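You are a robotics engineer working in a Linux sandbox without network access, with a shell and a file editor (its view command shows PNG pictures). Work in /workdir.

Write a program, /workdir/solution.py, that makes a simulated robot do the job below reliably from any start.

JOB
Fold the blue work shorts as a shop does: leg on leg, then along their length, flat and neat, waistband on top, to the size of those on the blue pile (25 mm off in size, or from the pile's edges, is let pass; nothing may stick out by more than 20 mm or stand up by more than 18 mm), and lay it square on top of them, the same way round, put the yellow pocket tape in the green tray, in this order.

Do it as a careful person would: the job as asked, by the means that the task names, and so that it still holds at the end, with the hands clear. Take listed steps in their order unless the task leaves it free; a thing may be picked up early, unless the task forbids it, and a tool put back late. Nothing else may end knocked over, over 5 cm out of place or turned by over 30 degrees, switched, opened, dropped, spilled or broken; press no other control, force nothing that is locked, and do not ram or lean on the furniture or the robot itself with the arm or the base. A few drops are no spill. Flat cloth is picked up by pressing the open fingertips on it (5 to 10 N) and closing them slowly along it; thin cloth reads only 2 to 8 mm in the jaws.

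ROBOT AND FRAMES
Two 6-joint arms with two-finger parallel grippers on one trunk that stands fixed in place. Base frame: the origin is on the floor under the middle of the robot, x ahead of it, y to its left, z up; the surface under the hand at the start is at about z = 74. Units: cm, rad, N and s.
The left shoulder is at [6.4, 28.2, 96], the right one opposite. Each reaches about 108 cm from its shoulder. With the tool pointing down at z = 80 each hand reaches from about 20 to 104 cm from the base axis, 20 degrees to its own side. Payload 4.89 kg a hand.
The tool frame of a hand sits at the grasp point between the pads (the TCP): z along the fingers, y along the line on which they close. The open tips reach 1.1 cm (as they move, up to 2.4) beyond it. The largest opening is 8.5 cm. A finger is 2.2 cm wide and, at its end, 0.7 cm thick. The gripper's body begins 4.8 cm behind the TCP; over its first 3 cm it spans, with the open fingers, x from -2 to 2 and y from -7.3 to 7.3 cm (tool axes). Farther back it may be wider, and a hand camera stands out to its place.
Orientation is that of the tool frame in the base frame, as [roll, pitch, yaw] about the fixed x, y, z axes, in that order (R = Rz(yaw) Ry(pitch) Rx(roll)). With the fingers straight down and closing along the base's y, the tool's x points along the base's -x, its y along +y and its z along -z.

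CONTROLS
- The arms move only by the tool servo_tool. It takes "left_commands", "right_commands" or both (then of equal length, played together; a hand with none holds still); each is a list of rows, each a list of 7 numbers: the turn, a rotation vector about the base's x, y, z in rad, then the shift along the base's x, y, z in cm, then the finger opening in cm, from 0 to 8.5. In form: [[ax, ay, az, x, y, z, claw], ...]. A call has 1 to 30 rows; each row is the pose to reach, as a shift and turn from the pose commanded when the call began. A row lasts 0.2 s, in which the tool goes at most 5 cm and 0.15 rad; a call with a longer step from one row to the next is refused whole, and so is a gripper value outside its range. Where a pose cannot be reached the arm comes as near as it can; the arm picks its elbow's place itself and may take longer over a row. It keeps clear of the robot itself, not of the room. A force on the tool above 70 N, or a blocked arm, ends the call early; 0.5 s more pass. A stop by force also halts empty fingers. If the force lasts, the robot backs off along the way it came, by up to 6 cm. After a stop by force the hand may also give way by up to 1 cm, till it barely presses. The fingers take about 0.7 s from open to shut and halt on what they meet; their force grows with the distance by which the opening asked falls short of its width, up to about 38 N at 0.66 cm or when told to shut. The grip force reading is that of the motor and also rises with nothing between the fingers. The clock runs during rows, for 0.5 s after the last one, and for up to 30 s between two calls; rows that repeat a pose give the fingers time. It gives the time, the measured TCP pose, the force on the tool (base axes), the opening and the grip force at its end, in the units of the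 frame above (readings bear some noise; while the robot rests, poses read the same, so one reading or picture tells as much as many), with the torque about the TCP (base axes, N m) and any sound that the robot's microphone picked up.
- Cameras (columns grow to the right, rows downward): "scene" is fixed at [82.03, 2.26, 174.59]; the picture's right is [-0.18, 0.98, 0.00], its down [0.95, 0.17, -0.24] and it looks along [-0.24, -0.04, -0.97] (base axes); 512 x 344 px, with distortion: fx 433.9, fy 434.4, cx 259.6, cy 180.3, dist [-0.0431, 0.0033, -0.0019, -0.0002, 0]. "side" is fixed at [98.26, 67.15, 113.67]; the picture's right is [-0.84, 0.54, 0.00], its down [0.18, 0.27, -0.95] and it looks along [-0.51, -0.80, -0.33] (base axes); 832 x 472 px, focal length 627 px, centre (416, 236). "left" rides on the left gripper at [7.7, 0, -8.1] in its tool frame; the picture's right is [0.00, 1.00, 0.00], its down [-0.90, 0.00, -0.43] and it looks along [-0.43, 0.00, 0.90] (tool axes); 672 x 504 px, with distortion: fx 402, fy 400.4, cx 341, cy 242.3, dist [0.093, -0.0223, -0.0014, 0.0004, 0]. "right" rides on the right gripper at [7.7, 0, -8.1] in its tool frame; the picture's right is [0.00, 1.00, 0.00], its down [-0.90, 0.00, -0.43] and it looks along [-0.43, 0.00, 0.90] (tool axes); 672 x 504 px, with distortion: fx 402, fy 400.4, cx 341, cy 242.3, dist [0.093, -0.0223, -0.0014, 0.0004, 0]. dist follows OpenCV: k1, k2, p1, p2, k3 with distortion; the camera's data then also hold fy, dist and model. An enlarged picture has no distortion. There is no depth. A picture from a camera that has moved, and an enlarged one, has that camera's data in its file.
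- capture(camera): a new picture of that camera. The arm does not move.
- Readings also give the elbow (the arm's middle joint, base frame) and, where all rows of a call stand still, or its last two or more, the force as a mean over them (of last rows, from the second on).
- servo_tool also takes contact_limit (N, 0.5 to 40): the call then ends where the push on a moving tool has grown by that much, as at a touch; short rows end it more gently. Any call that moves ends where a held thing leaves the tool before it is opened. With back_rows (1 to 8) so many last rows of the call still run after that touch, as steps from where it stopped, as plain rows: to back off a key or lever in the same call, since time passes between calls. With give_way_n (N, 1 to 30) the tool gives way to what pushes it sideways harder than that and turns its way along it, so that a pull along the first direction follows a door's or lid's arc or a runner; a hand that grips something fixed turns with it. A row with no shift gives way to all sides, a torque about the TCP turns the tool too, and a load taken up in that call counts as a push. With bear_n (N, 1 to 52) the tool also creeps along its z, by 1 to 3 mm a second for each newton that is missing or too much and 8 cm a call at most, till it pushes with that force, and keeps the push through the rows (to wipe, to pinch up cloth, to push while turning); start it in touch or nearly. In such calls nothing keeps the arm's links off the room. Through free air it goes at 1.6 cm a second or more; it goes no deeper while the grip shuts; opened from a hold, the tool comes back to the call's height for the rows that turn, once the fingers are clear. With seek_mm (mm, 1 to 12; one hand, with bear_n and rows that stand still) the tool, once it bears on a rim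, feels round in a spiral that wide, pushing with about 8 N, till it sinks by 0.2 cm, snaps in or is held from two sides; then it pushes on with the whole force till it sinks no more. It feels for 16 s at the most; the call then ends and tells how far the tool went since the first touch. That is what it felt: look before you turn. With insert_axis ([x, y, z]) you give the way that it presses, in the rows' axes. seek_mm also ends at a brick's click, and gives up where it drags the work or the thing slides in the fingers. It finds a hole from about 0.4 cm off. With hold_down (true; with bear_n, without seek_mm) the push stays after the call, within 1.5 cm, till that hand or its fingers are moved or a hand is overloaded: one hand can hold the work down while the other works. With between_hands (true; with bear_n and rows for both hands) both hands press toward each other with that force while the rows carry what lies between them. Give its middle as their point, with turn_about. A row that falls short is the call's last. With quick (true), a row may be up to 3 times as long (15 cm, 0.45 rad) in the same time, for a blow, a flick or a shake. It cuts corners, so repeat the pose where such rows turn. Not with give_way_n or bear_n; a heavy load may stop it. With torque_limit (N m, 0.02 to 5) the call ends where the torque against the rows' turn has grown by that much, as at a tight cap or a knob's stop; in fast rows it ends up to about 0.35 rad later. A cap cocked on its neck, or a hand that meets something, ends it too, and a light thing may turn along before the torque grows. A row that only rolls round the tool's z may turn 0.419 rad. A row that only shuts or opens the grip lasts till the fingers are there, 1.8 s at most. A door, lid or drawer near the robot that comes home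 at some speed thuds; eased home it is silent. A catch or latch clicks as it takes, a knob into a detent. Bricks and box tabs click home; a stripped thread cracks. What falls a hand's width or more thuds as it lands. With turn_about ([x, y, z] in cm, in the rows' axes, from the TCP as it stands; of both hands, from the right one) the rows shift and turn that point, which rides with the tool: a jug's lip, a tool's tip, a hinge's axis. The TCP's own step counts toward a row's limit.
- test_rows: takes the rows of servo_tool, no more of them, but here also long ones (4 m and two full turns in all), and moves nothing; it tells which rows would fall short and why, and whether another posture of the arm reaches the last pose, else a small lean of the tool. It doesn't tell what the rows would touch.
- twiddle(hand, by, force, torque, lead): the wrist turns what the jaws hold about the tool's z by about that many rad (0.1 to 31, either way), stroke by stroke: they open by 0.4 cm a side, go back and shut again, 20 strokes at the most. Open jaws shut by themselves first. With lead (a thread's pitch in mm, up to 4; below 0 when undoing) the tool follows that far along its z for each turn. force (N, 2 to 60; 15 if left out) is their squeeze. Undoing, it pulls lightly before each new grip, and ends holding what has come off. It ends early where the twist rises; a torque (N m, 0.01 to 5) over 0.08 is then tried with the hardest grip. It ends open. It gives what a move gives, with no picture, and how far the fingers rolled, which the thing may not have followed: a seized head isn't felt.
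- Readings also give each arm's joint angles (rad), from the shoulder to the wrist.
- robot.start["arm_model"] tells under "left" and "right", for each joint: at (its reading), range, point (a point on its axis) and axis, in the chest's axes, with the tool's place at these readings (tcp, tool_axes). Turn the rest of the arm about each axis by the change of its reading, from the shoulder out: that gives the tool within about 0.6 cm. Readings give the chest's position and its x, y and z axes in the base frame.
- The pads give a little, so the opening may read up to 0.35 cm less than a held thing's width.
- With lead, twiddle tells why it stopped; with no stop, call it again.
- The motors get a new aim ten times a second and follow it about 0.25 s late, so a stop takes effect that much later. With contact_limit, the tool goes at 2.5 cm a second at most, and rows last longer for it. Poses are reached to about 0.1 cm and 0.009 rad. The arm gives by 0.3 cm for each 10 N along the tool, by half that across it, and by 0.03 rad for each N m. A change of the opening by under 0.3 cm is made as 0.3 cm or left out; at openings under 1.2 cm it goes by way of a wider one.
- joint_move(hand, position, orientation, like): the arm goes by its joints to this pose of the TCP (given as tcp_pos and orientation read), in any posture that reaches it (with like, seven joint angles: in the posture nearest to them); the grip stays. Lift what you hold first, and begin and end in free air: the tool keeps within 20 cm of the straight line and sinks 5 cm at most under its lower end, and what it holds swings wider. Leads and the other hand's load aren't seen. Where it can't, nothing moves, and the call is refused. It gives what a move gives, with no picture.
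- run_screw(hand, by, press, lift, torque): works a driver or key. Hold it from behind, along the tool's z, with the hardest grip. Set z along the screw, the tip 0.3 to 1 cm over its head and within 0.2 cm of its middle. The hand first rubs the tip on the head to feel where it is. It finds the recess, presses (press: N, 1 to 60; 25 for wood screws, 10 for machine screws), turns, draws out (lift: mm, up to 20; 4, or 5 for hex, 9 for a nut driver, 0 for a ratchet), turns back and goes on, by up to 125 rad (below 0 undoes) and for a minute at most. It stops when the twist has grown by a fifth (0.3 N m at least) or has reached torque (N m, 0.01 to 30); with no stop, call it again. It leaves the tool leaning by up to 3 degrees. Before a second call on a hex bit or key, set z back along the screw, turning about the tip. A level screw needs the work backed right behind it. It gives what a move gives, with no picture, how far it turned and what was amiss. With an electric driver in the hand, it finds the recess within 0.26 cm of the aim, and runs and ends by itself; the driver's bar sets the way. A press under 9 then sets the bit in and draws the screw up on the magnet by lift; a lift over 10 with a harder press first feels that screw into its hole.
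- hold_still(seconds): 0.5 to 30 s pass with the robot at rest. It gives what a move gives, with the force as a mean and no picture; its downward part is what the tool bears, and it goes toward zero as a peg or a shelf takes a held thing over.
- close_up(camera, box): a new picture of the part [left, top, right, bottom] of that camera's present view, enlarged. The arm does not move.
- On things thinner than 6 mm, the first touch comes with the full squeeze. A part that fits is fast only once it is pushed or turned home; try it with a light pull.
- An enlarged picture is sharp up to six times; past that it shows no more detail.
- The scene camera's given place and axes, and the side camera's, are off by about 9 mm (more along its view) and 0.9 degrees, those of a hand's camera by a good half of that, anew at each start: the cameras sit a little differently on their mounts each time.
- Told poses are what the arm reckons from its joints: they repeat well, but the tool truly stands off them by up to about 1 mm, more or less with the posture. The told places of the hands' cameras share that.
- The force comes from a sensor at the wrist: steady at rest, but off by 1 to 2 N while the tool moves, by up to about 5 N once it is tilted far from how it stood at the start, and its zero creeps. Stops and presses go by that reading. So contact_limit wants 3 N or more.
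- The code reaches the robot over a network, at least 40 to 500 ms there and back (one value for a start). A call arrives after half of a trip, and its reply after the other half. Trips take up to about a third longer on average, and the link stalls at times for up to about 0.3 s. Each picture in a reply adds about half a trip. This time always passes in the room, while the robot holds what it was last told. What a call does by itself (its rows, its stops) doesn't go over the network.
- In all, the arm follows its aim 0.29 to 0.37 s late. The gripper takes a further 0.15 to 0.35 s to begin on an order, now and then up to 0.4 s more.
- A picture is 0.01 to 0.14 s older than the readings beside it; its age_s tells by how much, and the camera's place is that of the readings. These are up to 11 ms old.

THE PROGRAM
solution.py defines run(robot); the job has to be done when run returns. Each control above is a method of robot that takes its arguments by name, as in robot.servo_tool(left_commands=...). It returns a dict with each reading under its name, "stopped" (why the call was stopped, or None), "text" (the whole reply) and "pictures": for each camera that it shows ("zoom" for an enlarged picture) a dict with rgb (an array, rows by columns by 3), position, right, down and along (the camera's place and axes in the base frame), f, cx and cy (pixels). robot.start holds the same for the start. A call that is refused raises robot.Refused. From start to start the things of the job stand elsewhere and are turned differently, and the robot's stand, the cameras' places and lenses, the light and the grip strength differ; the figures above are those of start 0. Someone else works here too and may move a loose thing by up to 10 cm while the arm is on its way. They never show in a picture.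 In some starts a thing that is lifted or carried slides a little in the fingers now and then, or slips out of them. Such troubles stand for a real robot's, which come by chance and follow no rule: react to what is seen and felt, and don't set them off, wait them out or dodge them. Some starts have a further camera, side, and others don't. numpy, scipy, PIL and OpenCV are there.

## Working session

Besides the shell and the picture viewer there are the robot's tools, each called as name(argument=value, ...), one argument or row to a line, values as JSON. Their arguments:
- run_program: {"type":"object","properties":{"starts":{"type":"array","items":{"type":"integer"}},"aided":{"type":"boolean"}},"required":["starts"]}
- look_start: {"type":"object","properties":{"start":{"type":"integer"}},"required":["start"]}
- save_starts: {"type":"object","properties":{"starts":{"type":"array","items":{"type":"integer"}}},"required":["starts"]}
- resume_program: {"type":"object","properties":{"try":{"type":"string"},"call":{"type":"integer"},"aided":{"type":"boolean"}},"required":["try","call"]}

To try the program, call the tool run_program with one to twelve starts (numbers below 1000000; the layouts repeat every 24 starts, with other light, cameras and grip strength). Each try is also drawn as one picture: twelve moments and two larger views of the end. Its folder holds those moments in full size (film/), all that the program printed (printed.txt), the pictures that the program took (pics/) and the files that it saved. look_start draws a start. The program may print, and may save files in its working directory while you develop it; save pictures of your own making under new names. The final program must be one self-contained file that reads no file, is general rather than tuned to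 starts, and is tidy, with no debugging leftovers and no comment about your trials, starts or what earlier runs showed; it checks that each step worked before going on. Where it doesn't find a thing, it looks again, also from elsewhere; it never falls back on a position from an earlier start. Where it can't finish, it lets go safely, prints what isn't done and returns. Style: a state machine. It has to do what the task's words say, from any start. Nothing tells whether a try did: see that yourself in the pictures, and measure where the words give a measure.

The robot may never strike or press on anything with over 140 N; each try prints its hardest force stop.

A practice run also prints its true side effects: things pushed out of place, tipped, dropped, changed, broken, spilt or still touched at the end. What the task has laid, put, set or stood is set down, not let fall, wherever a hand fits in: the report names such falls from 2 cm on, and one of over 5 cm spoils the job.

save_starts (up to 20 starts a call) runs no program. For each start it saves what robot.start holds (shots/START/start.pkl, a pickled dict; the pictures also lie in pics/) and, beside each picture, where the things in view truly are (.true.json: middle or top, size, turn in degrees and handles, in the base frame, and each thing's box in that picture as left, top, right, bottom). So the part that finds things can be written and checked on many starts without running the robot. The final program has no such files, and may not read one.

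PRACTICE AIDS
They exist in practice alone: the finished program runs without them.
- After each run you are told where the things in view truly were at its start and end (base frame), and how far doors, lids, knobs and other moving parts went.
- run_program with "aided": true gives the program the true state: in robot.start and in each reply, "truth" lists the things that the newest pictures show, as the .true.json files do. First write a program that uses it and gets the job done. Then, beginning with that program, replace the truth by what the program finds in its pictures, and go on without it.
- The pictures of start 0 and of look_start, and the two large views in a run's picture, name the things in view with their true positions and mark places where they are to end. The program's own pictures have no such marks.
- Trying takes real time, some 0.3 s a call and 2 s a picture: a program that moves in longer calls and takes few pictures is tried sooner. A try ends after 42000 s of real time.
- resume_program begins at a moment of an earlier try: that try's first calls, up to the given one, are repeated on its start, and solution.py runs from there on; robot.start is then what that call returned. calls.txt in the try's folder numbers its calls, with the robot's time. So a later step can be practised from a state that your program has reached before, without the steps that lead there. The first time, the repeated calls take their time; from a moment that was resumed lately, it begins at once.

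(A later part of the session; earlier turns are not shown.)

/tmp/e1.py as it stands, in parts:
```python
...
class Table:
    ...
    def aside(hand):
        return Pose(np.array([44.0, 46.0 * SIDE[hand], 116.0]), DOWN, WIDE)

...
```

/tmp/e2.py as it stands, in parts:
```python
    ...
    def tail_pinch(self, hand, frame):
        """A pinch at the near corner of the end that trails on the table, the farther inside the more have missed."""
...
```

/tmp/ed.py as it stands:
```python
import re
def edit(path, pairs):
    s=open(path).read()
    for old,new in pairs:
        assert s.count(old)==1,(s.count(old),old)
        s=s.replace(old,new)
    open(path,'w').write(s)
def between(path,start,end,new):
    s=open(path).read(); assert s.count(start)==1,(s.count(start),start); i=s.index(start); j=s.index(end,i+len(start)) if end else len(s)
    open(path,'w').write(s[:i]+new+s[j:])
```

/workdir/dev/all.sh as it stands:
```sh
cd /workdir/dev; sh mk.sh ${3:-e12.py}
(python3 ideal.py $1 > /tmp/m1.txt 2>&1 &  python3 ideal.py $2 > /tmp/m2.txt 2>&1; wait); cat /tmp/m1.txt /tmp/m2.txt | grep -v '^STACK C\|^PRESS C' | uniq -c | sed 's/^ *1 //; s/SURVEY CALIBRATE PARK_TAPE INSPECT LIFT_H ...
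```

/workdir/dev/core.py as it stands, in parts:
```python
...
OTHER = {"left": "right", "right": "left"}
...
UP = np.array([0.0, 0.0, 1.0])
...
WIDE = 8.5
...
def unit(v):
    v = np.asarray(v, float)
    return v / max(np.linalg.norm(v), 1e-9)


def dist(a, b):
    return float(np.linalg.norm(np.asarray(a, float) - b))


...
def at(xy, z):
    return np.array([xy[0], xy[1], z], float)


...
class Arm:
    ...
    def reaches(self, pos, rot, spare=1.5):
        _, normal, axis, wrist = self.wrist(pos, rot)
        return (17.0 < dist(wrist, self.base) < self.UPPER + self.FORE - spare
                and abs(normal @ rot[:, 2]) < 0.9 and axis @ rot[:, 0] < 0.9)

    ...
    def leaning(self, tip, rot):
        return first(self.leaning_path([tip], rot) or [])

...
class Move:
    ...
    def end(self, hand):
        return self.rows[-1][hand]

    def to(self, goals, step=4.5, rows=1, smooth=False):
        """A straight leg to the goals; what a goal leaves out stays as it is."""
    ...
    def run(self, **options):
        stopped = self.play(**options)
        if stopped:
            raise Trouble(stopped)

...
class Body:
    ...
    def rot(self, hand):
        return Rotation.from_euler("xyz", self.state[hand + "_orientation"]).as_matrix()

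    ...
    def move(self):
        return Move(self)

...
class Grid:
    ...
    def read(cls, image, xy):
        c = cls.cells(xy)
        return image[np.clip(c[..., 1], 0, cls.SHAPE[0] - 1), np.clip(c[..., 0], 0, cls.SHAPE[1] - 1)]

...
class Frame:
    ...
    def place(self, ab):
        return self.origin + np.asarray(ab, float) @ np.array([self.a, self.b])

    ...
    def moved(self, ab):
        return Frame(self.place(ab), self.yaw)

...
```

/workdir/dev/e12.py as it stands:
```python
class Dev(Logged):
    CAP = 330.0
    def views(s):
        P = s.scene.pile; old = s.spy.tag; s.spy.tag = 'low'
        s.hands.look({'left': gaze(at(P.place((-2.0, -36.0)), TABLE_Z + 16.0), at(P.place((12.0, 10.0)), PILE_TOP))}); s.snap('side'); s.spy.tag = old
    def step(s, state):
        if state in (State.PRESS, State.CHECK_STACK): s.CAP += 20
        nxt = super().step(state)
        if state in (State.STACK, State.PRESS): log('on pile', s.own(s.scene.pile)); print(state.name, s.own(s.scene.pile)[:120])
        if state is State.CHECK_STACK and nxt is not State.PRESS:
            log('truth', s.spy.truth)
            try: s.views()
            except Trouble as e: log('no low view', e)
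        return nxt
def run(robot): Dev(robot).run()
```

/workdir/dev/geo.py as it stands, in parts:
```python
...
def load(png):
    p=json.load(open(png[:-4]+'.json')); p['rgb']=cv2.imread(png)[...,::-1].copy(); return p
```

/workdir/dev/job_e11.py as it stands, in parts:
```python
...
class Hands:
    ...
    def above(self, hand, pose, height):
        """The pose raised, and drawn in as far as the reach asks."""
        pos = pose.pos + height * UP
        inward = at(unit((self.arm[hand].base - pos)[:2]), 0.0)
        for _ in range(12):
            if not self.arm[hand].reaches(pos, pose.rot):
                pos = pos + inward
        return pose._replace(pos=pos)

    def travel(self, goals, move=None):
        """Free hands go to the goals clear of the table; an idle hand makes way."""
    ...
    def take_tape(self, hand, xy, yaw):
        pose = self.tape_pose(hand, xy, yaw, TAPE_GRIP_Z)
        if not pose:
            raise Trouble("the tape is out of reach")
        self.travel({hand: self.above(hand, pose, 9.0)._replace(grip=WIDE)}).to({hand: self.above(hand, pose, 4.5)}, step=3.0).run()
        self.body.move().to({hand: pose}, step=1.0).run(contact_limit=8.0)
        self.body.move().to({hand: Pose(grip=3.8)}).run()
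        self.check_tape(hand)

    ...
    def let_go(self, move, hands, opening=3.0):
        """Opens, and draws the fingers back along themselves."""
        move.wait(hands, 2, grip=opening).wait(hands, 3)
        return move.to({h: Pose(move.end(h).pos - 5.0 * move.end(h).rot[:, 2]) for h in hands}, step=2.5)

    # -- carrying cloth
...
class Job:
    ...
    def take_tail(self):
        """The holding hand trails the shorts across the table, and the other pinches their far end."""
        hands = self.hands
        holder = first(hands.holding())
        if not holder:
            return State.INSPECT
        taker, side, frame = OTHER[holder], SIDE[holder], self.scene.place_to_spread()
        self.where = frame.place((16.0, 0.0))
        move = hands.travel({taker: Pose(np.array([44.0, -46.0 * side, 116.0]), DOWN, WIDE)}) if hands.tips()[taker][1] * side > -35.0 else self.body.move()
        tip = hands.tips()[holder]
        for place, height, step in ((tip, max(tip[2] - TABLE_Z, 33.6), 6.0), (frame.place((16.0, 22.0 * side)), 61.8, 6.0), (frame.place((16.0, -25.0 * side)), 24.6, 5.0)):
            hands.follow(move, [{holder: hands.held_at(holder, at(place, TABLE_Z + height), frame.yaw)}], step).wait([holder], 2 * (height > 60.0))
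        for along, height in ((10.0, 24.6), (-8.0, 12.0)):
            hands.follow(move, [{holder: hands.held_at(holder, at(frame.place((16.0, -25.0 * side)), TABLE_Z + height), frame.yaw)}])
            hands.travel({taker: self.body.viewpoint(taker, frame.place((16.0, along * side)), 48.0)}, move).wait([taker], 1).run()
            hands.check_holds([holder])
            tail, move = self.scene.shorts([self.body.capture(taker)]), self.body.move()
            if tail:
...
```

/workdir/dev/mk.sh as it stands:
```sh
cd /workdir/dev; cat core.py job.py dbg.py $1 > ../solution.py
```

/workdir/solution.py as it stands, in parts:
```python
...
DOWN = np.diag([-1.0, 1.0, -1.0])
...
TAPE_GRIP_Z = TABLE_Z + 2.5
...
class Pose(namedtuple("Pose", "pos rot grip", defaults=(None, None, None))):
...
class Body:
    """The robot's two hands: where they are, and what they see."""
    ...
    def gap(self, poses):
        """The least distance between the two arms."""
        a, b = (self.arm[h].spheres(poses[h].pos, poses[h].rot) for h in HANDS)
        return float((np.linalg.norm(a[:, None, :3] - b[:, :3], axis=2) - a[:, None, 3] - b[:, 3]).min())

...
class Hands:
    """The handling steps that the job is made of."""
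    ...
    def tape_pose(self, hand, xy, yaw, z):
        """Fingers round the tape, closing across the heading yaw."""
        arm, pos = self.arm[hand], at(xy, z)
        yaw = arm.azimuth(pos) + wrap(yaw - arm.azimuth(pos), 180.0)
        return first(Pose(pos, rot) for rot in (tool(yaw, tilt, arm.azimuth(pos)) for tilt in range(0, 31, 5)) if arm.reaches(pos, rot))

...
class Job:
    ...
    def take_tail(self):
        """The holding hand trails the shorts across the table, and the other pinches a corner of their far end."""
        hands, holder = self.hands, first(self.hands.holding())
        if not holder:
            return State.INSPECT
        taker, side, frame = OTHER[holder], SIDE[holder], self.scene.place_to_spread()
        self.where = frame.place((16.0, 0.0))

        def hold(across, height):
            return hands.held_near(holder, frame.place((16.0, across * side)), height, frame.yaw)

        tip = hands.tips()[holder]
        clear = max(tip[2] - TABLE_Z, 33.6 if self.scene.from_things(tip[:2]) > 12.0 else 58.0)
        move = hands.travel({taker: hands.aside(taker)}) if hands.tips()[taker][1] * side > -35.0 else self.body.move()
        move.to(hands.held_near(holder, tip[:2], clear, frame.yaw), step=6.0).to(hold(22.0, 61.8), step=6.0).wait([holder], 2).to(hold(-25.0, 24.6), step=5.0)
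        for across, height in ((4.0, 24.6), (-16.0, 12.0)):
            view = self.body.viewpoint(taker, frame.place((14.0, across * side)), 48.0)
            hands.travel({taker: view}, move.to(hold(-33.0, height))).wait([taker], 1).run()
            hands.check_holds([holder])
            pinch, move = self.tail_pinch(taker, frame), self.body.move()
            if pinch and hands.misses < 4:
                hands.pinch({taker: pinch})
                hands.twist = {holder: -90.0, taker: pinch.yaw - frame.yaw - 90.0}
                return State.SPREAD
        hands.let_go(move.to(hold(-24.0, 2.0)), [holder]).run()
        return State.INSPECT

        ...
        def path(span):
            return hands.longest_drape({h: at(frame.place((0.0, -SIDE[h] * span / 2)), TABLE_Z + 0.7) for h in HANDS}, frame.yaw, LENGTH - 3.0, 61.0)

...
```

View /tmp/a.png

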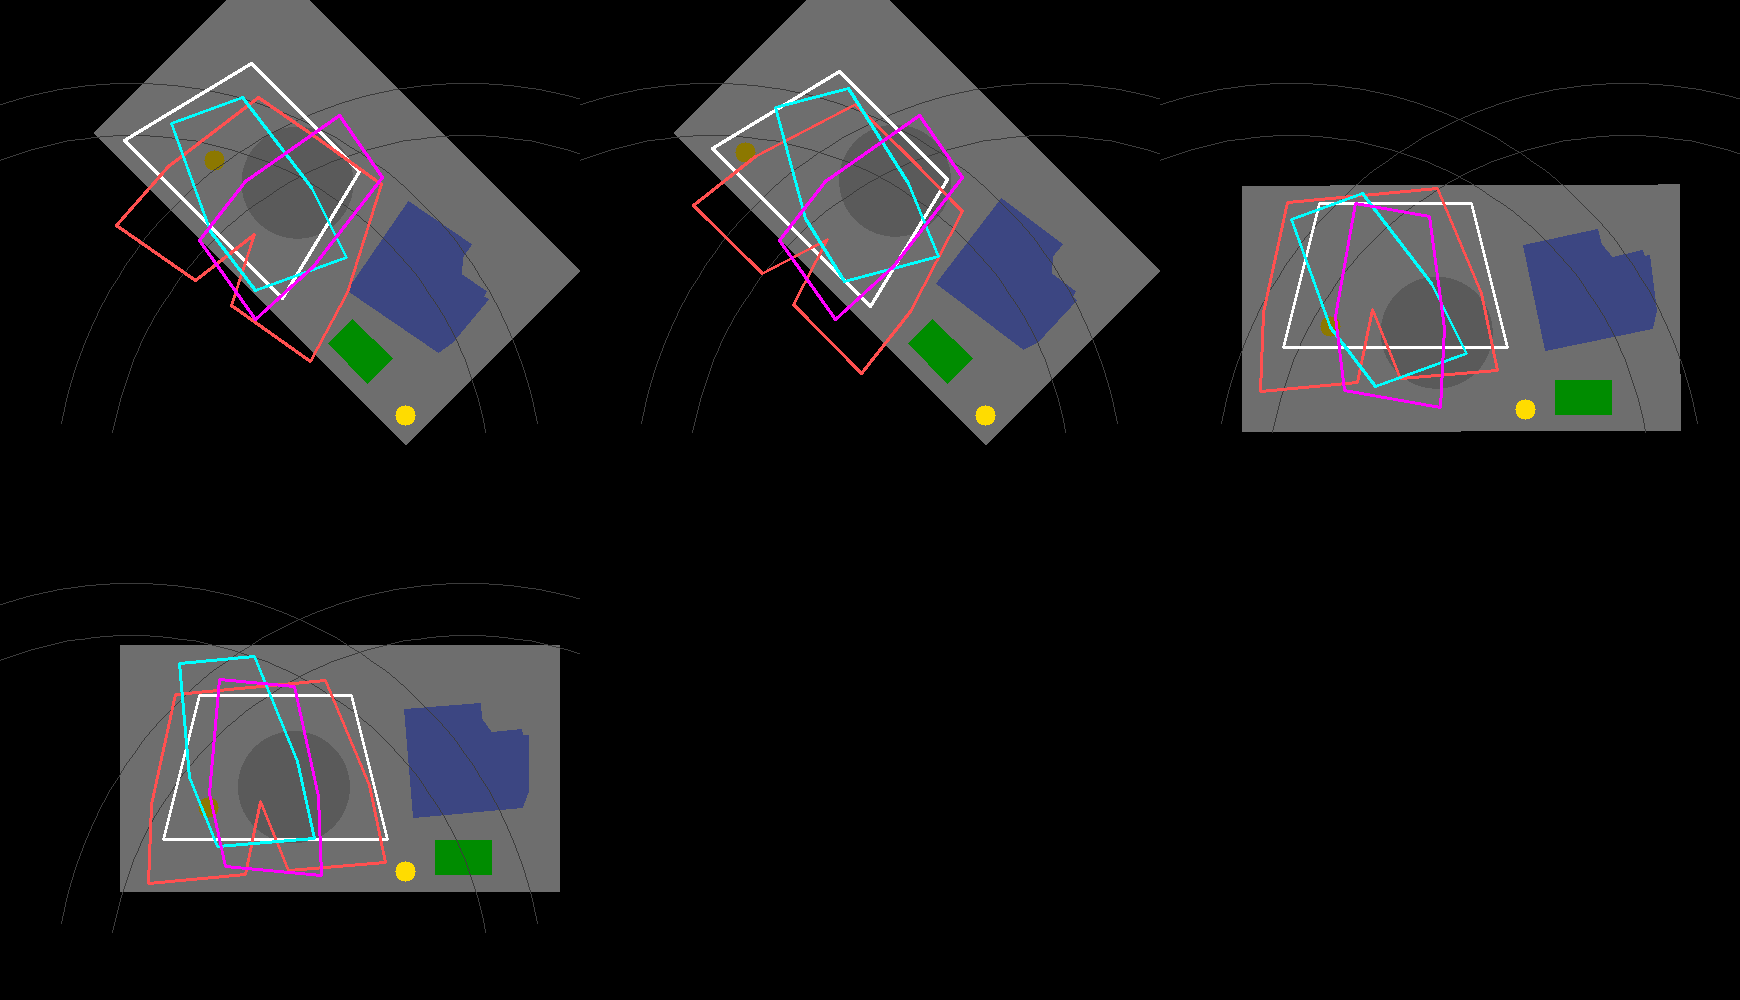

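```bash
cd /workdir/dev; sh mk.sh e12.py; cat > /tmp/g.py <<'E'
import sys,pickle; sys.path.insert(0,'/workdir'); import os; os.chdir('/tmp')
from solution import *
class R: start=pickle.load(open('/workdir/shots/7/start.pkl','rb'))
b=Body(R); H=Hands(b)
for xy in [(26,-26.5),(30,-28),(33,-30),(36,-30),(27.5,-16.5),(37,-26.5),(30,-21),(42,-15)]:
  for yaw in (-45,0):
    p=H.tape_pose('left',np.array(xy),yaw,TAPE_GRIP_Z)
    print(xy,yaw,[round(b.gap({'left':p,'right':Pose(np.array(q,float),DOWN)}),1) for q in [(44,-46,116),(44,-60,116),(35,-60,120),(45.6,-17.5,95.7)]])
E
python3 /tmp/g.py
```

```text
(26, -26.5) -45 [0.9, -1.4, -2.0, -2.1]
(26, -26.5) 0 [0.9, -1.4, -2.0, -2.1]
(30, -28) -45 [3.4, 1.4, 0.8, -4.3]
(30, -28) 0 [3.2, 1.4, 0.8, -4.3]
(33, -30) -45 [4.8, 2.8, 2.3, -6.2]
(33, -30) 0 [4.8, 2.8, 2.3, -6.2]
(36, -30) -45 [6.9, 5.1, 4.6, -6.5]
(36, -30) 0 [6.9, 5.1, 4.4, -6.5]
(27.5, -16.5) -45 [7.1, 6.0, 5.9, 0.2]
(27.5, -16.5) 0 [7.1, 6.0, 5.9, 0.2]
(37, -26.5) -45 [9.2, 7.5, 7.1, -6.2]
(37, -26.5) 0 [8.9, 6.8, 6.4, -6.2]
(30, -21) -45 [6.7, 4.9, 4.5, -1.6]
(30, -21) 0 [5.7, 4.9, 4.5, -1.6]
(42, -15) -45 [18.5, 17.5, 17.2, -6.4]
(42, -15) 0 [17.2, 16.2, 16.4, -6.4]
```

```bash
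cd /workdir/dev; cat > /tmp/p.py <<'E'
exec(open('/tmp/ed.py').read())
edit('job.py',[
('''        """The pose raised, and drawn in as far as the reach asks."""
        pos = pose.pos + height * UP
        inward = at(unit((self.arm[hand].base - pos)[:2]), 0.0)
        for _ in range(12):
            if not self.arm[hand].reaches(pos, pose.rot):
                pos = pos + inward
''','''        """The pose raised, and drawn in or out as far as the reach asks."""
        pos = pose.pos + height * UP
        to_base = (self.arm[hand].base - pos)[:2]
        step = at(unit(to_base) * np.sign(np.linalg.norm(to_base) - 55.0), 0.0)
        for _ in range(12):
            if not self.arm[hand].reaches(pos, pose.rot):
                pos = pos + step
'''),
('''        self.travel({hand: self.above(hand, pose, 9.0)._replace(grip=WIDE)}).to({hand: self.above(hand, pose, 4.5)}, step=3.0).run()
''','''        move = self.travel({hand: self.above(hand, pose, 9.0)._replace(grip=WIDE), OTHER[hand]: self.aside(OTHER[hand])})
        move.to({hand: self.above(hand, pose, 4.5)}, step=3.0).run()
'''),
('''        return move.to({h: Pose(move.end(h).pos - 5.0 * move.end(h).rot[:, 2]) for h in hands}, step=2.5)
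''','''        drawn = {h: Pose(move.end(h).pos - 5.0 * move.end(h).rot[:, 2], move.end(h).rot) for h in hands}
        return move.to({h: self.arm[h].leaning(pose.tip, pose.rot) or pose for h, pose in drawn.items()}, step=2.5)
'''),
('''        self.where = frame.place((16.0, 0.0))

        def hold(across, height):''','''        frame = frame.moved((0.0, side * max(dist(frame.place((16.0, 0.0)), self.body.arm[taker].base[:2]) - 88.0, 0.0)))
        self.where = frame.place((16.0, 0.0))

        def hold(across, height):'''),
('''        hands.let_go(move.to(hold(-24.0, 2.0)), [holder]).run()
''','''        move = hands.travel({taker: hands.aside(taker)}).to(hold(-8.0, 40.0), step=6.0)
        hands.let_go(move.to(hold(-8.0, 2.0)), [holder]).run()
'''),
('''            pinch, move = self.tail_pinch(taker, frame), self.body.move()
''','''            pinch, move = self.tail_pinch(taker, frame), self.body.move()
'''),
])
E
python3 /tmp/p.py; time sh all.sh 6,7,8,9,0,1,2,3,4,5,10,12 11,23,13,14,15,16,17,18,19,20,21,22
```

```text
.. OK t 206
## layout 6 reach 16.0 | run43 | run43 | open [79. 24.] 5 | run50 | double [75. 42.] 20 | pats 14
.. LIFT_HEAP TAKE_TAIL SPREAD INSPECT OK t 252
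## layout 7 reach 16.0 | WARN CALIBRATE ['call 10 row 2 left unreachable [ 85.  21. 106.]', 'call 10 row 3 left unreachable [ 86.  22. 103.]'] | spread [75. 24.] -45 | run61 | run58 | open [93. -4.] -35 | run50 | double [101. -10.] -55 | pats 14
.. REGRIP SPREAD INSPECT OK t 231
## layout 8 reach 16.0 | WARN CALIBRATE ['call 10 row 2 left unreachable [ 87.  33. 106.]', 'call 10 row 3 left unreachable [ 88.  34. 103.]'] | spread [73. 22.] -45 | run61 | run58 | open [89. -6.] -45 | WARN OPEN_OUT ['call 55 row 9 left body low 74.2', 'call 56 row 5 left body low 74.2', 'call 56 row 11 left body low 74.2'] | run50 | double [101. -10.] -55 | pats 14
.. OPEN_OUT REGRIP SPREAD INSPECT OK t 228
## layout 9 reach 16.0 | spread [69. 18.] 0 | run61 | run61 | open [97. 18.] 5 | run50 | double [91. 46.] 20 | pats 14
.. REGRIP SPREAD INSPECT OK t 228
## layout 0 reach 16.0 | spread [57. 14.] 0 | run58 | run55 | open [93. 10.] -5 | run50 | double [95. 32.] 5 | WARN LEG_ON_LEG ['call 66 row 2 gap -4.1', 'call 66 row 5 gap -4.7', 'call 66 row 8 gap -3.7'] | pats 14
.. REGRIP SPREAD INSPECT OK t 229
## layout 1 reach 12.0 | spread [61.  6.] -0 | run58 | run58 | open [95. 10.] 0 | run50 | double [99. 28.] 5 | pats 14
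.. LIFT_HEAP TAKE_TAIL SPREAD INSPECT OK t 251
## layout 2 reach 16.0 | spread [67. 28.] -0 | run61 | run61 | open [97. 22.] 0 | run50 | double [97. 36.] 0 | pats 14
.. REGRIP SPREAD INSPECT OK t 228
## layout 3 reach 16.0 | spread [55. 12.] -0 | run58 | run55 | open [93. 10.] -5 | run50 | double [93. 34.] 5 | WARN LEG_ON_LEG ['call 66 row 2 gap -4.1', 'call 66 row 5 gap -4.7', 'call 66 row 8 gap -3.5'] | pats 14
.. OK t 206
## layout 4 reach 16.0 | run58 | run58 | open [93. 20.] -5 | run50 | double [87. 40.] 5 | pats 14
.. LIFT_HEAP TAKE_TAIL SPREAD INSPECT OK t 245
## layout 5 reach 16.0 | spread [61. 16.] -0 | run58 | run55 | open [93. 10.] -5 | run50 | double [95. 32.] 5 | WARN LEG_ON_LEG ['call 72 row 2 gap -4.1', 'call 72 row 5 gap -4.7', 'call 72 row 8 gap -3.7'] | pats 14
.. REGRIP SPREAD INSPECT OK t 227
## layout 10 reach 16.0 | spread [57.  8.] -0 | run58 | run58 | open [95. 10.] 0 | run50 | double [99. 28.] 5 | pats 14
.. LIFT_HEAP TAKE_TAIL SPREAD INSPECT OK t 248
## layout 12 reach 16.0 | spread [57. 12.] 0 | run58 | run55 | open [93. 10.] -5 | run50 | double [93. 34.] 5 | WARN LEG_ON_LEG ['call 72 row 2 gap -4.1', 'call 72 row 5 gap -4.7', 'call 72 row 8 gap -3.5'] | pats 14
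.. REGRIP SPREAD INSPECT OK t 230
## layout 11 reach 16.0 | spread [45.  6.] 0 | run43 | run43 | open [81. 12.] 5 | run50 | double [89. 30.] 5 | WARN STACK ['call 79 row 6 gap -4.5'] | pats 14
.. REGRIP SPREAD INSPECT OK t 234
## layout 23 reach 16.0 | spread [61. 10.] 0 | run58 | run58 | open [95. 12.] 5 | run50 | double [95. 26.] 5 | pats 14
.. OK t 202
## layout 13 reach 16.0 | run58 | run55 | open [93. 10.] -5 | run50 | double [93. 34.] 5 | WARN LEG_ON_LEG ['call 55 row 2 gap -4.2', 'call 55 row 5 gap -4.7', 'call 55 row 8 gap -3.6'] | pats 14
.. REGRIP SPREAD INSPECT OK t 228
## layout 14 reach 16.0 | spread [61. 26.] -0 | run58 | run58 | open [95. 20.] -5 | run50 | double [91. 40.] 5 | pats 14
.. OK t 199
## layout 15 reach 16.0 | run58 | run58 | open [93. 10.] -5 | run50 | double [95. 32.] 5 | WARN LEG_ON_LEG ['call 55 row 2 gap -4.2', 'call 55 row 5 gap -4.8', 'call 55 row 8 gap -3.7'] | pats 14
.. REGRIP SPREAD INSPECT OK t 229
## layout 16 reach 16.0 | spread [57.  8.] -0 | run58 | run58 | open [95. 10.] 0 | run50 | double [99. 28.] 5 | pats 14
.. REGRIP SPREAD INSPECT OK t 226
## layout 17 reach 16.0 | spread [51. 22.] 0 | run58 | run58 | open [93. 18.] 0 | run50 | double [89. 38.] 5 | pats 14
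.. REGRIP SPREAD INSPECT OK t 231
## layout 18 reach 16.0 | spread [57. 24.] 0 | run58 | run55 | open [93. 20.] -5 | run50 | double [87. 40.] 5 | pats 14
.. OK t 202
## layout 19 reach 16.0 | run58 | run58 | open [93. 10.] -5 | run50 | double [93. 34.] 5 | WARN LEG_ON_LEG ['call 55 row 2 gap -4.2', 'call 55 row 5 gap -4.8', 'call 55 row 8 gap -3.6'] | pats 14
.. REGRIP SPREAD INSPECT OK t 229
## layout 20 reach 16.0 | spread [61. 24.] -0 | run58 | run58 | open [95. 20.] -5 | run50 | double [91. 40.] 5 | pats 14
.. REGRIP SPREAD INSPECT OK t 231
## layout 21 reach 16.0 | spread [45. 12.] 0 | run43 | run43 | open [81. 14.] 5 | run50 | double [89. 30.] 5 | pats 14
.. REGRIP SPREAD INSPECT OK t 227
## layout 22 reach 16.0 | spread [57. 22.] 0 | run58 | run58 | open [93. 18.] 0 | run50 | double [89. 36.] 5 | pats 14
real	1m44.096s
user	3m15.894s
sys	0m5.694s
```

```bash
cd /workdir/dev; sh mk.sh e12.py; cp core.py core_e12.py; cp job.py job_e12.py
```

```text
(no output)
```

run_program(
  starts=[24,28,30,31,49,71],
  aided=true,
)

```text
start 24: the program ran to its end; ended at 350 s after 124 calls; force stops 0; side effects: none; picture: runs/014_start24/film.png
truly, at the start (base frame, cm): blue work shorts middle [87.1, 3.3, 76.6], its own corners (two of the hem, then the upper outer ends) [[87.8, 11.4, 74.1], [93.0, -5.5, 74.1], [86.3, 4.2, 76.1], [89.0, 5.9, 76.8]], the middle of its top edge [89.2, 11.3, 76.4], 21% lying open; yellow pocket tape middle [68.9, 24.9, 75.4], turned 175.0 degrees; green tray top [60.5, -36.0, 74.4], turned -90.0 degrees; green tray middle [60.5, -36.0, 75.2], turned -90.0 degrees; folded blue work shorts middle [84.9, -32.7, 76.4], turned -85.0 degrees; folded blue work shorts middle [84.2, -32.6, 74.8], turned -88.0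 degrees
truly, at the end (base frame, cm): blue work shorts middle [72.6, 18.4, 74.7], its own corners (two of the hem, then the upper outer ends) [[51.2, 0.2, 73.8], [49.5, 2.6, 75.2], [93.8, 15.0, 77.0], [96.2, 17.3, 75.3]], the middle of its top edge [93.1, 32.1, 75.0], 47% lying open; yellow pocket tape middle [57.4, -22.5, 75.4], turned -164.0 degrees; green tray top [60.5, -36.0, 74.4], turned -90.0 degrees
CHECK_LEGS: an arm fell short
time cap
Not done: fold the shorts and lay them on the pile
Not done: put the tape in the tray
SURVEY CALIBRATE PARK_TAPE INSPECT LIFT_HEAP TAKE_TAIL SPREAD INSPECT REGRIP SPREAD INSPECT REGRIP SPREAD INSPECT REGRIP SPREAD INSPECT OPEN_OUT INSPECT REGRIP SPREAD INSPECT OPEN_OUT INSPECT LEG_ON_LEG CHECK_LEGS CHECK_LEGS LEG_ON_LEG CHECK_LEGS t 350

start 28: the program ran to its end; ended at 347 s after 127 calls; force stops 0; side effects: none; picture: runs/014_start28/film.png
truly, at the start (base frame, cm): blue work shorts middle [77.9, 15.9, 76.6], its own corners (two of the hem, then the upper outer ends) [[79.2, 23.9, 74.1], [83.2, 6.8, 74.1], [77.2, 16.9, 76.1], [80.0, 18.4, 76.8]], the middle of its top edge [80.6, 23.7, 76.4], 21% lying open; yellow pocket tape middle [68.1, 47.7, 75.4], turned 123.0 degrees; green tray top [60.5, -26.0, 74.4], turned -90.0 degrees; green tray middle [60.5, -26.0, 75.2], turned -90.0 degrees
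truly, at the end (base frame, cm): blue work shorts middle [69.4, 38.3, 75.5], its own corners (two of the hem, then the upper outer ends) [[81.2, 8.3, 74.3], [70.3, 35.6, 74.2], [79.7, 57.1, 74.4], [69.0, 39.6, 77.0]], the middle of its top edge [64.6, 54.3, 74.5], 33% lying open; yellow pocket tape middle [57.8, -12.0, 75.4], turned 121.0 degrees; green tray top [60.5, -26.0, 74.4], turned -90.0 degrees; green tray middle [60.5, -26.0, 75.2], turned -90.0 degrees
TAKE_TAIL: a pinch missed the cloth
time cap
Not done: fold the shorts and lay them on the pile
Not done: put the tape in the tray
SURVEY CALIBRATE PARK_TAPE INSPECT LIFT_HEAP TAKE_TAIL TAKE_TAIL SPREAD INSPECT REGRIP SPREAD INSPECT OPEN_OUT REGRIP SPREAD INSPECT REGRIP SPREAD INSPECT REGRIP SPREAD INSPECT REGRIP SPREAD INSPECT REGRIP SPREAD INSPECT LIFT_HEAP TAKE_TAIL SPREAD t 347

start 30: the program ran to its end; ended at 345 s after 114 calls; force stops 0; side effects: none; picture: runs/014_start30/film.png
truly, at the start (base frame, cm): blue work shorts middle [46.7, 5.7, 76.6], its own corners (two of the hem, then the upper outer ends) [[48.0, 13.7, 74.1], [52.0, -3.4, 74.1], [46.0, 6.7, 76.1], [48.8, 8.2, 76.8]], the middle of its top edge [49.4, 13.5, 76.4], 21% lying open; yellow pocket tape middle [48.3, 32.2, 75.4], turned -77.0 degrees; green tray top [30.5, -31.0, 74.4], turned -90.0 degrees; folded blue work shorts middle [58.4, -33.8, 76.4], turned -78.0 degrees; folded blue work shorts middle [57.9, -33.3, 74.8], turned -81.0 degrees; green tray middle [30.5, -31.0, 75.2], turned -90.0 degrees
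truly, at the end (base frame, cm): blue work shorts middle [61.5, 21.5, 74.7], its own corners (two of the hem, then the upper outer ends) [[32.1, 45.5, 74.3], [43.3, 1.1, 75.7], [81.9, 9.3, 74.1], [78.5, 43.7, 75.1]], the middle of its top edge [79.6, 25.9, 74.2], 77% lying open; yellow pocket tape middle [27.5, -16.4, 75.4], turned -80.0 degrees; green tray top [30.5, -31.0, 74.4], turned -90.0 degrees; folded blue work shorts middle [58.4, -33.8, 76.4], turned -78.0 degrees; folded blue work shorts middle [57.9, -33.3, 74.8], turned -81.0 degrees; green tray middle [30.5, -31.0, 75.2], turned -90.0 degrees
time cap
Not done: fold the shorts and lay them on the pile
Not done: put the tape in the tray
SURVEY CALIBRATE PARK_TAPE INSPECT LIFT_HEAP TAKE_TAIL SPREAD INSPECT REGRIP SPREAD INSPECT OPEN_OUT INSPECT REGRIP SPREAD INSPECT REGRIP SPREAD INSPECT REGRIP SPREAD INSPECT OPEN_OUT INSPECT REGRIP SPREAD t 345

start 31: the program ran to its end; ended at 282 s after 203 calls; force stops 0; side effects: none; picture: runs/014_start31/film.png
truly, at the start (base frame, cm): blue work shorts middle [84.2, 0.5, 76.6], its own corners (two of the hem, then the upper outer ends) [[90.3, 5.8, 74.1], [82.4, -10.0, 74.1], [84.3, 1.7, 76.1], [87.4, 1.0, 76.8]], the middle of its top edge [91.3, 4.7, 76.4], 21% lying open; yellow pocket tape middle [89.7, 21.2, 75.4], turned -101.0 degrees; green tray top [42.1, -15.2, 74.4], turned -135.0 degrees; folded blue work shorts middle [59.6, -32.2, 76.4], turned -124.0 degrees; folded blue work shorts middle [59.6, -31.5, 74.8], turned -126.0 degrees; green tray middle [42.1, -15.2, 75.2], turned -135.0 degrees
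truly, at the end (base frame, cm): blue work shorts middle [61.6, -28.8, 78.9], its own corners (two of the hem, then the upper outer ends) [[58.5, -45.7, 78.6], [56.8, -40.7, 77.3], [73.3, -38.2, 76.9], [59.7, -37.3, 78.0]], the middle of its top edge [64.9, -21.9, 77.4], 23% lying open; yellow pocket tape middle [26.4, -27.8, 75.4], turned -103.0 degrees; green tray top [42.1, -15.2, 74.4], turned -135.0 degrees; folded blue work shorts middle [59.6, -32.2, 76.4], turned -124.0 degrees; folded blue work shorts middle [59.6, -31.5, 74.8], turned -126.0 degrees; green tray middle [42.1, -15.2, 75.2], turned -135.0 degrees
INSPECT: an arm fell short
INSPECT: an arm fell short
PARK_TAPE: no view of that place
PARK_TAPE: no view of that place
PARK_TAPE: no view of that place
STACK C [12.5, 3.9, 77.4] W [20.5, 20.9, 77.4] [15.3, 20.5, 78.1] H [19.8, 28.1, 78.4] [16.1, 24.8, 77.4] top 81.8 box [[0.9, 
PRESS C [12.1, 3.8, 77.4] W [28.2, 12.5, 76.9] [16.5, 19.4, 78.0] H [20.2, 27.1, 78.6] [16.0, 23.9, 77.3] top 82.5 box [[1.2, 
STOW_TAPE: no view of that place
STOW_TAPE: no view of that place
STOW_TAPE: no view of that place
STOW_TAPE: no view of that place
STOW_TAPE: no view of that place
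STOW_TAPE: no view of that place
STOW_TAPE: no view of that place
STOW_TAPE: no view of that place
STOW_TAPE: no view of that place
STOW_TAPE: no view of that place
STOW_TAPE: no view of that place
STOW_TAPE: no view of that place
STOW_TAPE: no view of that place
STOW_TAPE: no view of that place
STOW_TAPE: no view of that place
STOW_TAPE: no view of that place
STOW_TAPE: no view of that place
STOW_TAPE: no view of that place
STOW_TAPE: no view of that place
STOW_TAPE: no view of that place
Not done: put the tape in the tray
SURVEY CALIBRATE PARK_TAPE INSPECT INSPECT INSPECT LIFT_HEAP TAKE_TAIL SPREAD INSPECT REGRIP SPREAD INSPECT OPEN_OUT INSPECT PARK_TAPE PARK_TAPE PARK_TAPE PARK_TAPE INSPECT LEG_ON_LEG CHECK_LEGS FOLD STACK CHECK_STACK PRESS CHECK_STACK STOW_TAPE STOW_TAPE STOW_TAPE STOW_TAPE STOW_TAPE STOW_TAPE STOW_TAPE STOW_TAPE STOW_TAPE STOW_TAPE STOW_TAPE STOW_TAPE STOW_TAPE STOW_TAPE STOW_TAPE STOW_TAPE STOW_TAPE STOW_TAPE STOW_TAPE STOW_TAPE t 282

start 49: the program ran to its end; ended at 262 s after 145 calls; force stops 0; side effects: none; picture: runs/014_start49/film.png
truly, at the start (base frame, cm): blue work shorts middle [76.9, -0.4, 76.6], its own corners (two of the hem, then the upper outer ends) [[79.4, 7.3, 74.1], [80.6, -10.3, 74.1], [76.3, 0.7, 76.1], [79.3, 1.7, 76.8]], the middle of its top edge [80.8, 6.9, 76.4], 21% lying open; yellow pocket tape middle [72.4, 29.3, 75.4], turned -17.0 degrees; green tray top [60.5, -41.0, 74.4], turned -90.0 degrees; green tray middle [60.5, -41.0, 75.2], turned -90.0 degrees; folded blue work shorts middle [87.7, -41.4, 76.4], turned -101.0 degrees; folded blue work shorts middle [87.4, -40.4, 74.8], turned -104.0 degrees
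truly, at the end (base frame, cm): blue work shorts middle [80.5, 11.2, 75.3], its own corners (two of the hem, then the upper outer ends) [[61.5, 32.5, 75.5], [58.8, -10.3, 75.6], [103.6, 4.3, 74.9], [102.8, 13.8, 75.1]], the middle of its top edge [100.8, 9.6, 78.5], 56% lying open; yellow pocket tape middle [55.7, -27.3, 75.4], turned 8.0 degrees; green tray top [60.5, -41.0, 74.4], turned -90.0 degrees; green tray middle [60.5, -41.0, 75.2], turned -90.0 degrees
d pose is now the measured one
LEG_ON_LEG: an arm fell short
SPREAD: stopped in row 2 (left hand): the arm was blocked (arm near the other arm); the commanded pose is now the measured one
SPREAD: an arm fell short
SPREAD: stopped in row 1 (left hand): the arm was blocked (arm near the other arm); the commanded pose is now the measured one
SPREAD: stopped in row 1 (left hand): the arm was blocked (arm near the other arm); the commanded pose is now the measured one
SPREAD: stopped in row 1 (left hand): the arm was blocked (arm near the other arm); the commanded pose is now the measured one
SPREAD: stopped in row 1 (left hand): the arm was blocked (arm near the other arm); the commanded pose is now the measured one
SPREAD: stopped in row 1 (left hand): the arm was blocked (arm near the other arm); the commanded pose is now the measured one
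SPREAD: stopped in row 1 (left hand): the arm was blocked (arm near the other arm); the commanded pose is now the measured one
SPREAD: stopped in row 1 (left hand): the arm was blocked (arm near the other arm); the commanded pose is now the measured one
SPREAD: stopped in row 1 (left hand): the arm was blocked (arm near the other arm); the commanded pose is now the measured one
SPREAD: stopped in row 1 (left hand): the arm was blocked (arm near the other arm); the commanded pose is now the measured one
SPREAD: stopped in row 1 (left hand): the arm was blocked (arm near the other arm); the commanded pose is now the measured one
SPREAD: stopped in row 1 (left hand): the arm was blocked (arm near the other arm); the commanded pose is now the measured one
SPREAD: stopped in row 1 (left hand): the arm was blocked (arm near the other arm); the commanded pose is now the measured one
SPREAD: stopped in row 1 (left hand): the arm was blocked (arm near the other arm); the commanded pose is now the measured one
SPREAD: stopped in row 1 (left hand): the arm was blocked (arm near the other arm); the commanded pose is now the measured one
SPREAD: stopped in row 1 (left hand): the arm was blocked (arm near the other arm); the commanded pose is now the measured one
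Not done: fold the shorts and lay them on the pile
Not done: put the tape in the tray
SURVEY CALIBRATE PARK_TAPE INSPECT LIFT_HEAP TAKE_TAIL INSPECT LIFT_HEAP TAKE_TAIL SPREAD INSPECT REGRIP SPREAD INSPECT REGRIP SPREAD INSPECT OPEN_OUT INSPECT LEG_ON_LEG SPREAD SPREAD SPREAD SPREAD SPREAD SPREAD SPREAD SPREAD SPREAD SPREAD SPREAD SPREAD SPREAD SPREAD SPREAD SPREAD SPREAD t 261

start 71: the program ran to its end; ended at 329 s after 163 calls; force stops 0; side effects: none; picture: runs/014_start71/film.png
truly, at the start (base frame, cm): blue work shorts middle [89.9, -2.9, 76.6], its own corners (two of the hem, then the upper outer ends) [[94.7, 3.6, 74.1], [90.5, -13.5, 74.1], [89.8, -1.7, 76.1], [92.9, -1.6, 76.8]], the middle of its top edge [95.9, 2.8, 76.4], 21% lying open; yellow pocket tape middle [77.1, 24.3, 75.4], turned 86.0 degrees; green tray top [65.5, -41.0, 74.4], turned -90.0 degrees; green tray middle [65.5, -41.0, 75.2], turned -90.0 degrees; folded blue work shorts middle [90.9, -41.0, 76.4], turned -66.0 degrees
truly, at the end (base frame, cm): blue work shorts middle [72.0, 11.7, 74.9], its own corners (two of the hem, then the upper outer ends) [[98.7, 18.9, 75.0], [59.5, -20.8, 75.2], [85.4, 14.9, 74.5], [74.4, 25.5, 77.6]], the middle of its top edge [73.4, 29.1, 74.6], 50% lying open; yellow pocket tape middle [62.6, -26.4, 75.4], turned 78.0 degrees; green tray top [65.5, -41.0, 74.4], turned -90.0 degrees
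PARK_TAPE: stopped in row 5 (left hand): the force on the tool changed by as much as was asked; the commanded pose now lies on the row's line, as far along as the tool got
SPREAD: stopped in row 4 (right hand): the held thing left the tool; the commanded pose is now the measured one
SPREAD: an arm fell short
SPREAD: stopped in row 1 (left hand): the arm was blocked (arm near the other arm); the commanded pose is now the measured one
SPREAD: stopped in row 1 (left hand): the arm was blocked (arm near the other arm); the commanded pose is now the measured one
SPREAD: stopped in row 1 (left hand): the arm was blocked (arm near the other arm); the commanded pose is now the measured one
SPREAD: stopped in row 1 (left hand): the arm was blocked (arm near the other arm); the commanded pose is now the measured one
SPREAD: stopped in row 1 (left hand): the arm was blocked (arm near the other arm); the commanded pose is now the measured one
SPREAD: stopped in row 1 (left hand): the arm was blocked (arm near the other arm); the commanded pose is now the measured one
SPREAD: stopped in row 1 (left hand): the arm was blocked (arm near the other arm); the commanded pose is now the measured one
SPREAD: stopped in row 1 (left hand): the arm was blocked (arm near the other arm); the commanded pose is now the measured one
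SPREAD: stopped in row 1 (left hand): the arm was blocked (arm near the other arm); the commanded pose is now the measured one
SPREAD: stopped in row 1 (left hand): the arm was blocked (arm near the other arm); the commanded pose is now the measured one
SPREAD: stopped in row 1 (left hand): the arm was blocked (arm near the other arm); the commanded pose is now the measured one
SPREAD: stopped in row 1 (left hand): the arm was blocked (arm near the other arm); the commanded pose is now the measured one
SPREAD: stopped in row 1 (left hand): the arm was blocked (arm near the other arm); the commanded pose is now the measured one
Not done: fold the shorts and lay them on the pile
Not done: put the tape in the tray
SURVEY CALIBRATE PARK_TAPE PARK_TAPE INSPECT LIFT_HEAP TAKE_TAIL SPREAD TAKE_TAIL SPREAD INSPECT REGRIP SPREAD INSPECT REGRIP SPREAD INSPECT REGRIP SPREAD INSPECT OPEN_OUT INSPECT REGRIP SPREAD INSPECT REGRIP SPREAD SPREAD SPREAD SPREAD SPREAD SPREAD SPREAD SPREAD SPREAD SPREAD SPREAD SPREAD SPREAD SPREAD t 329
```

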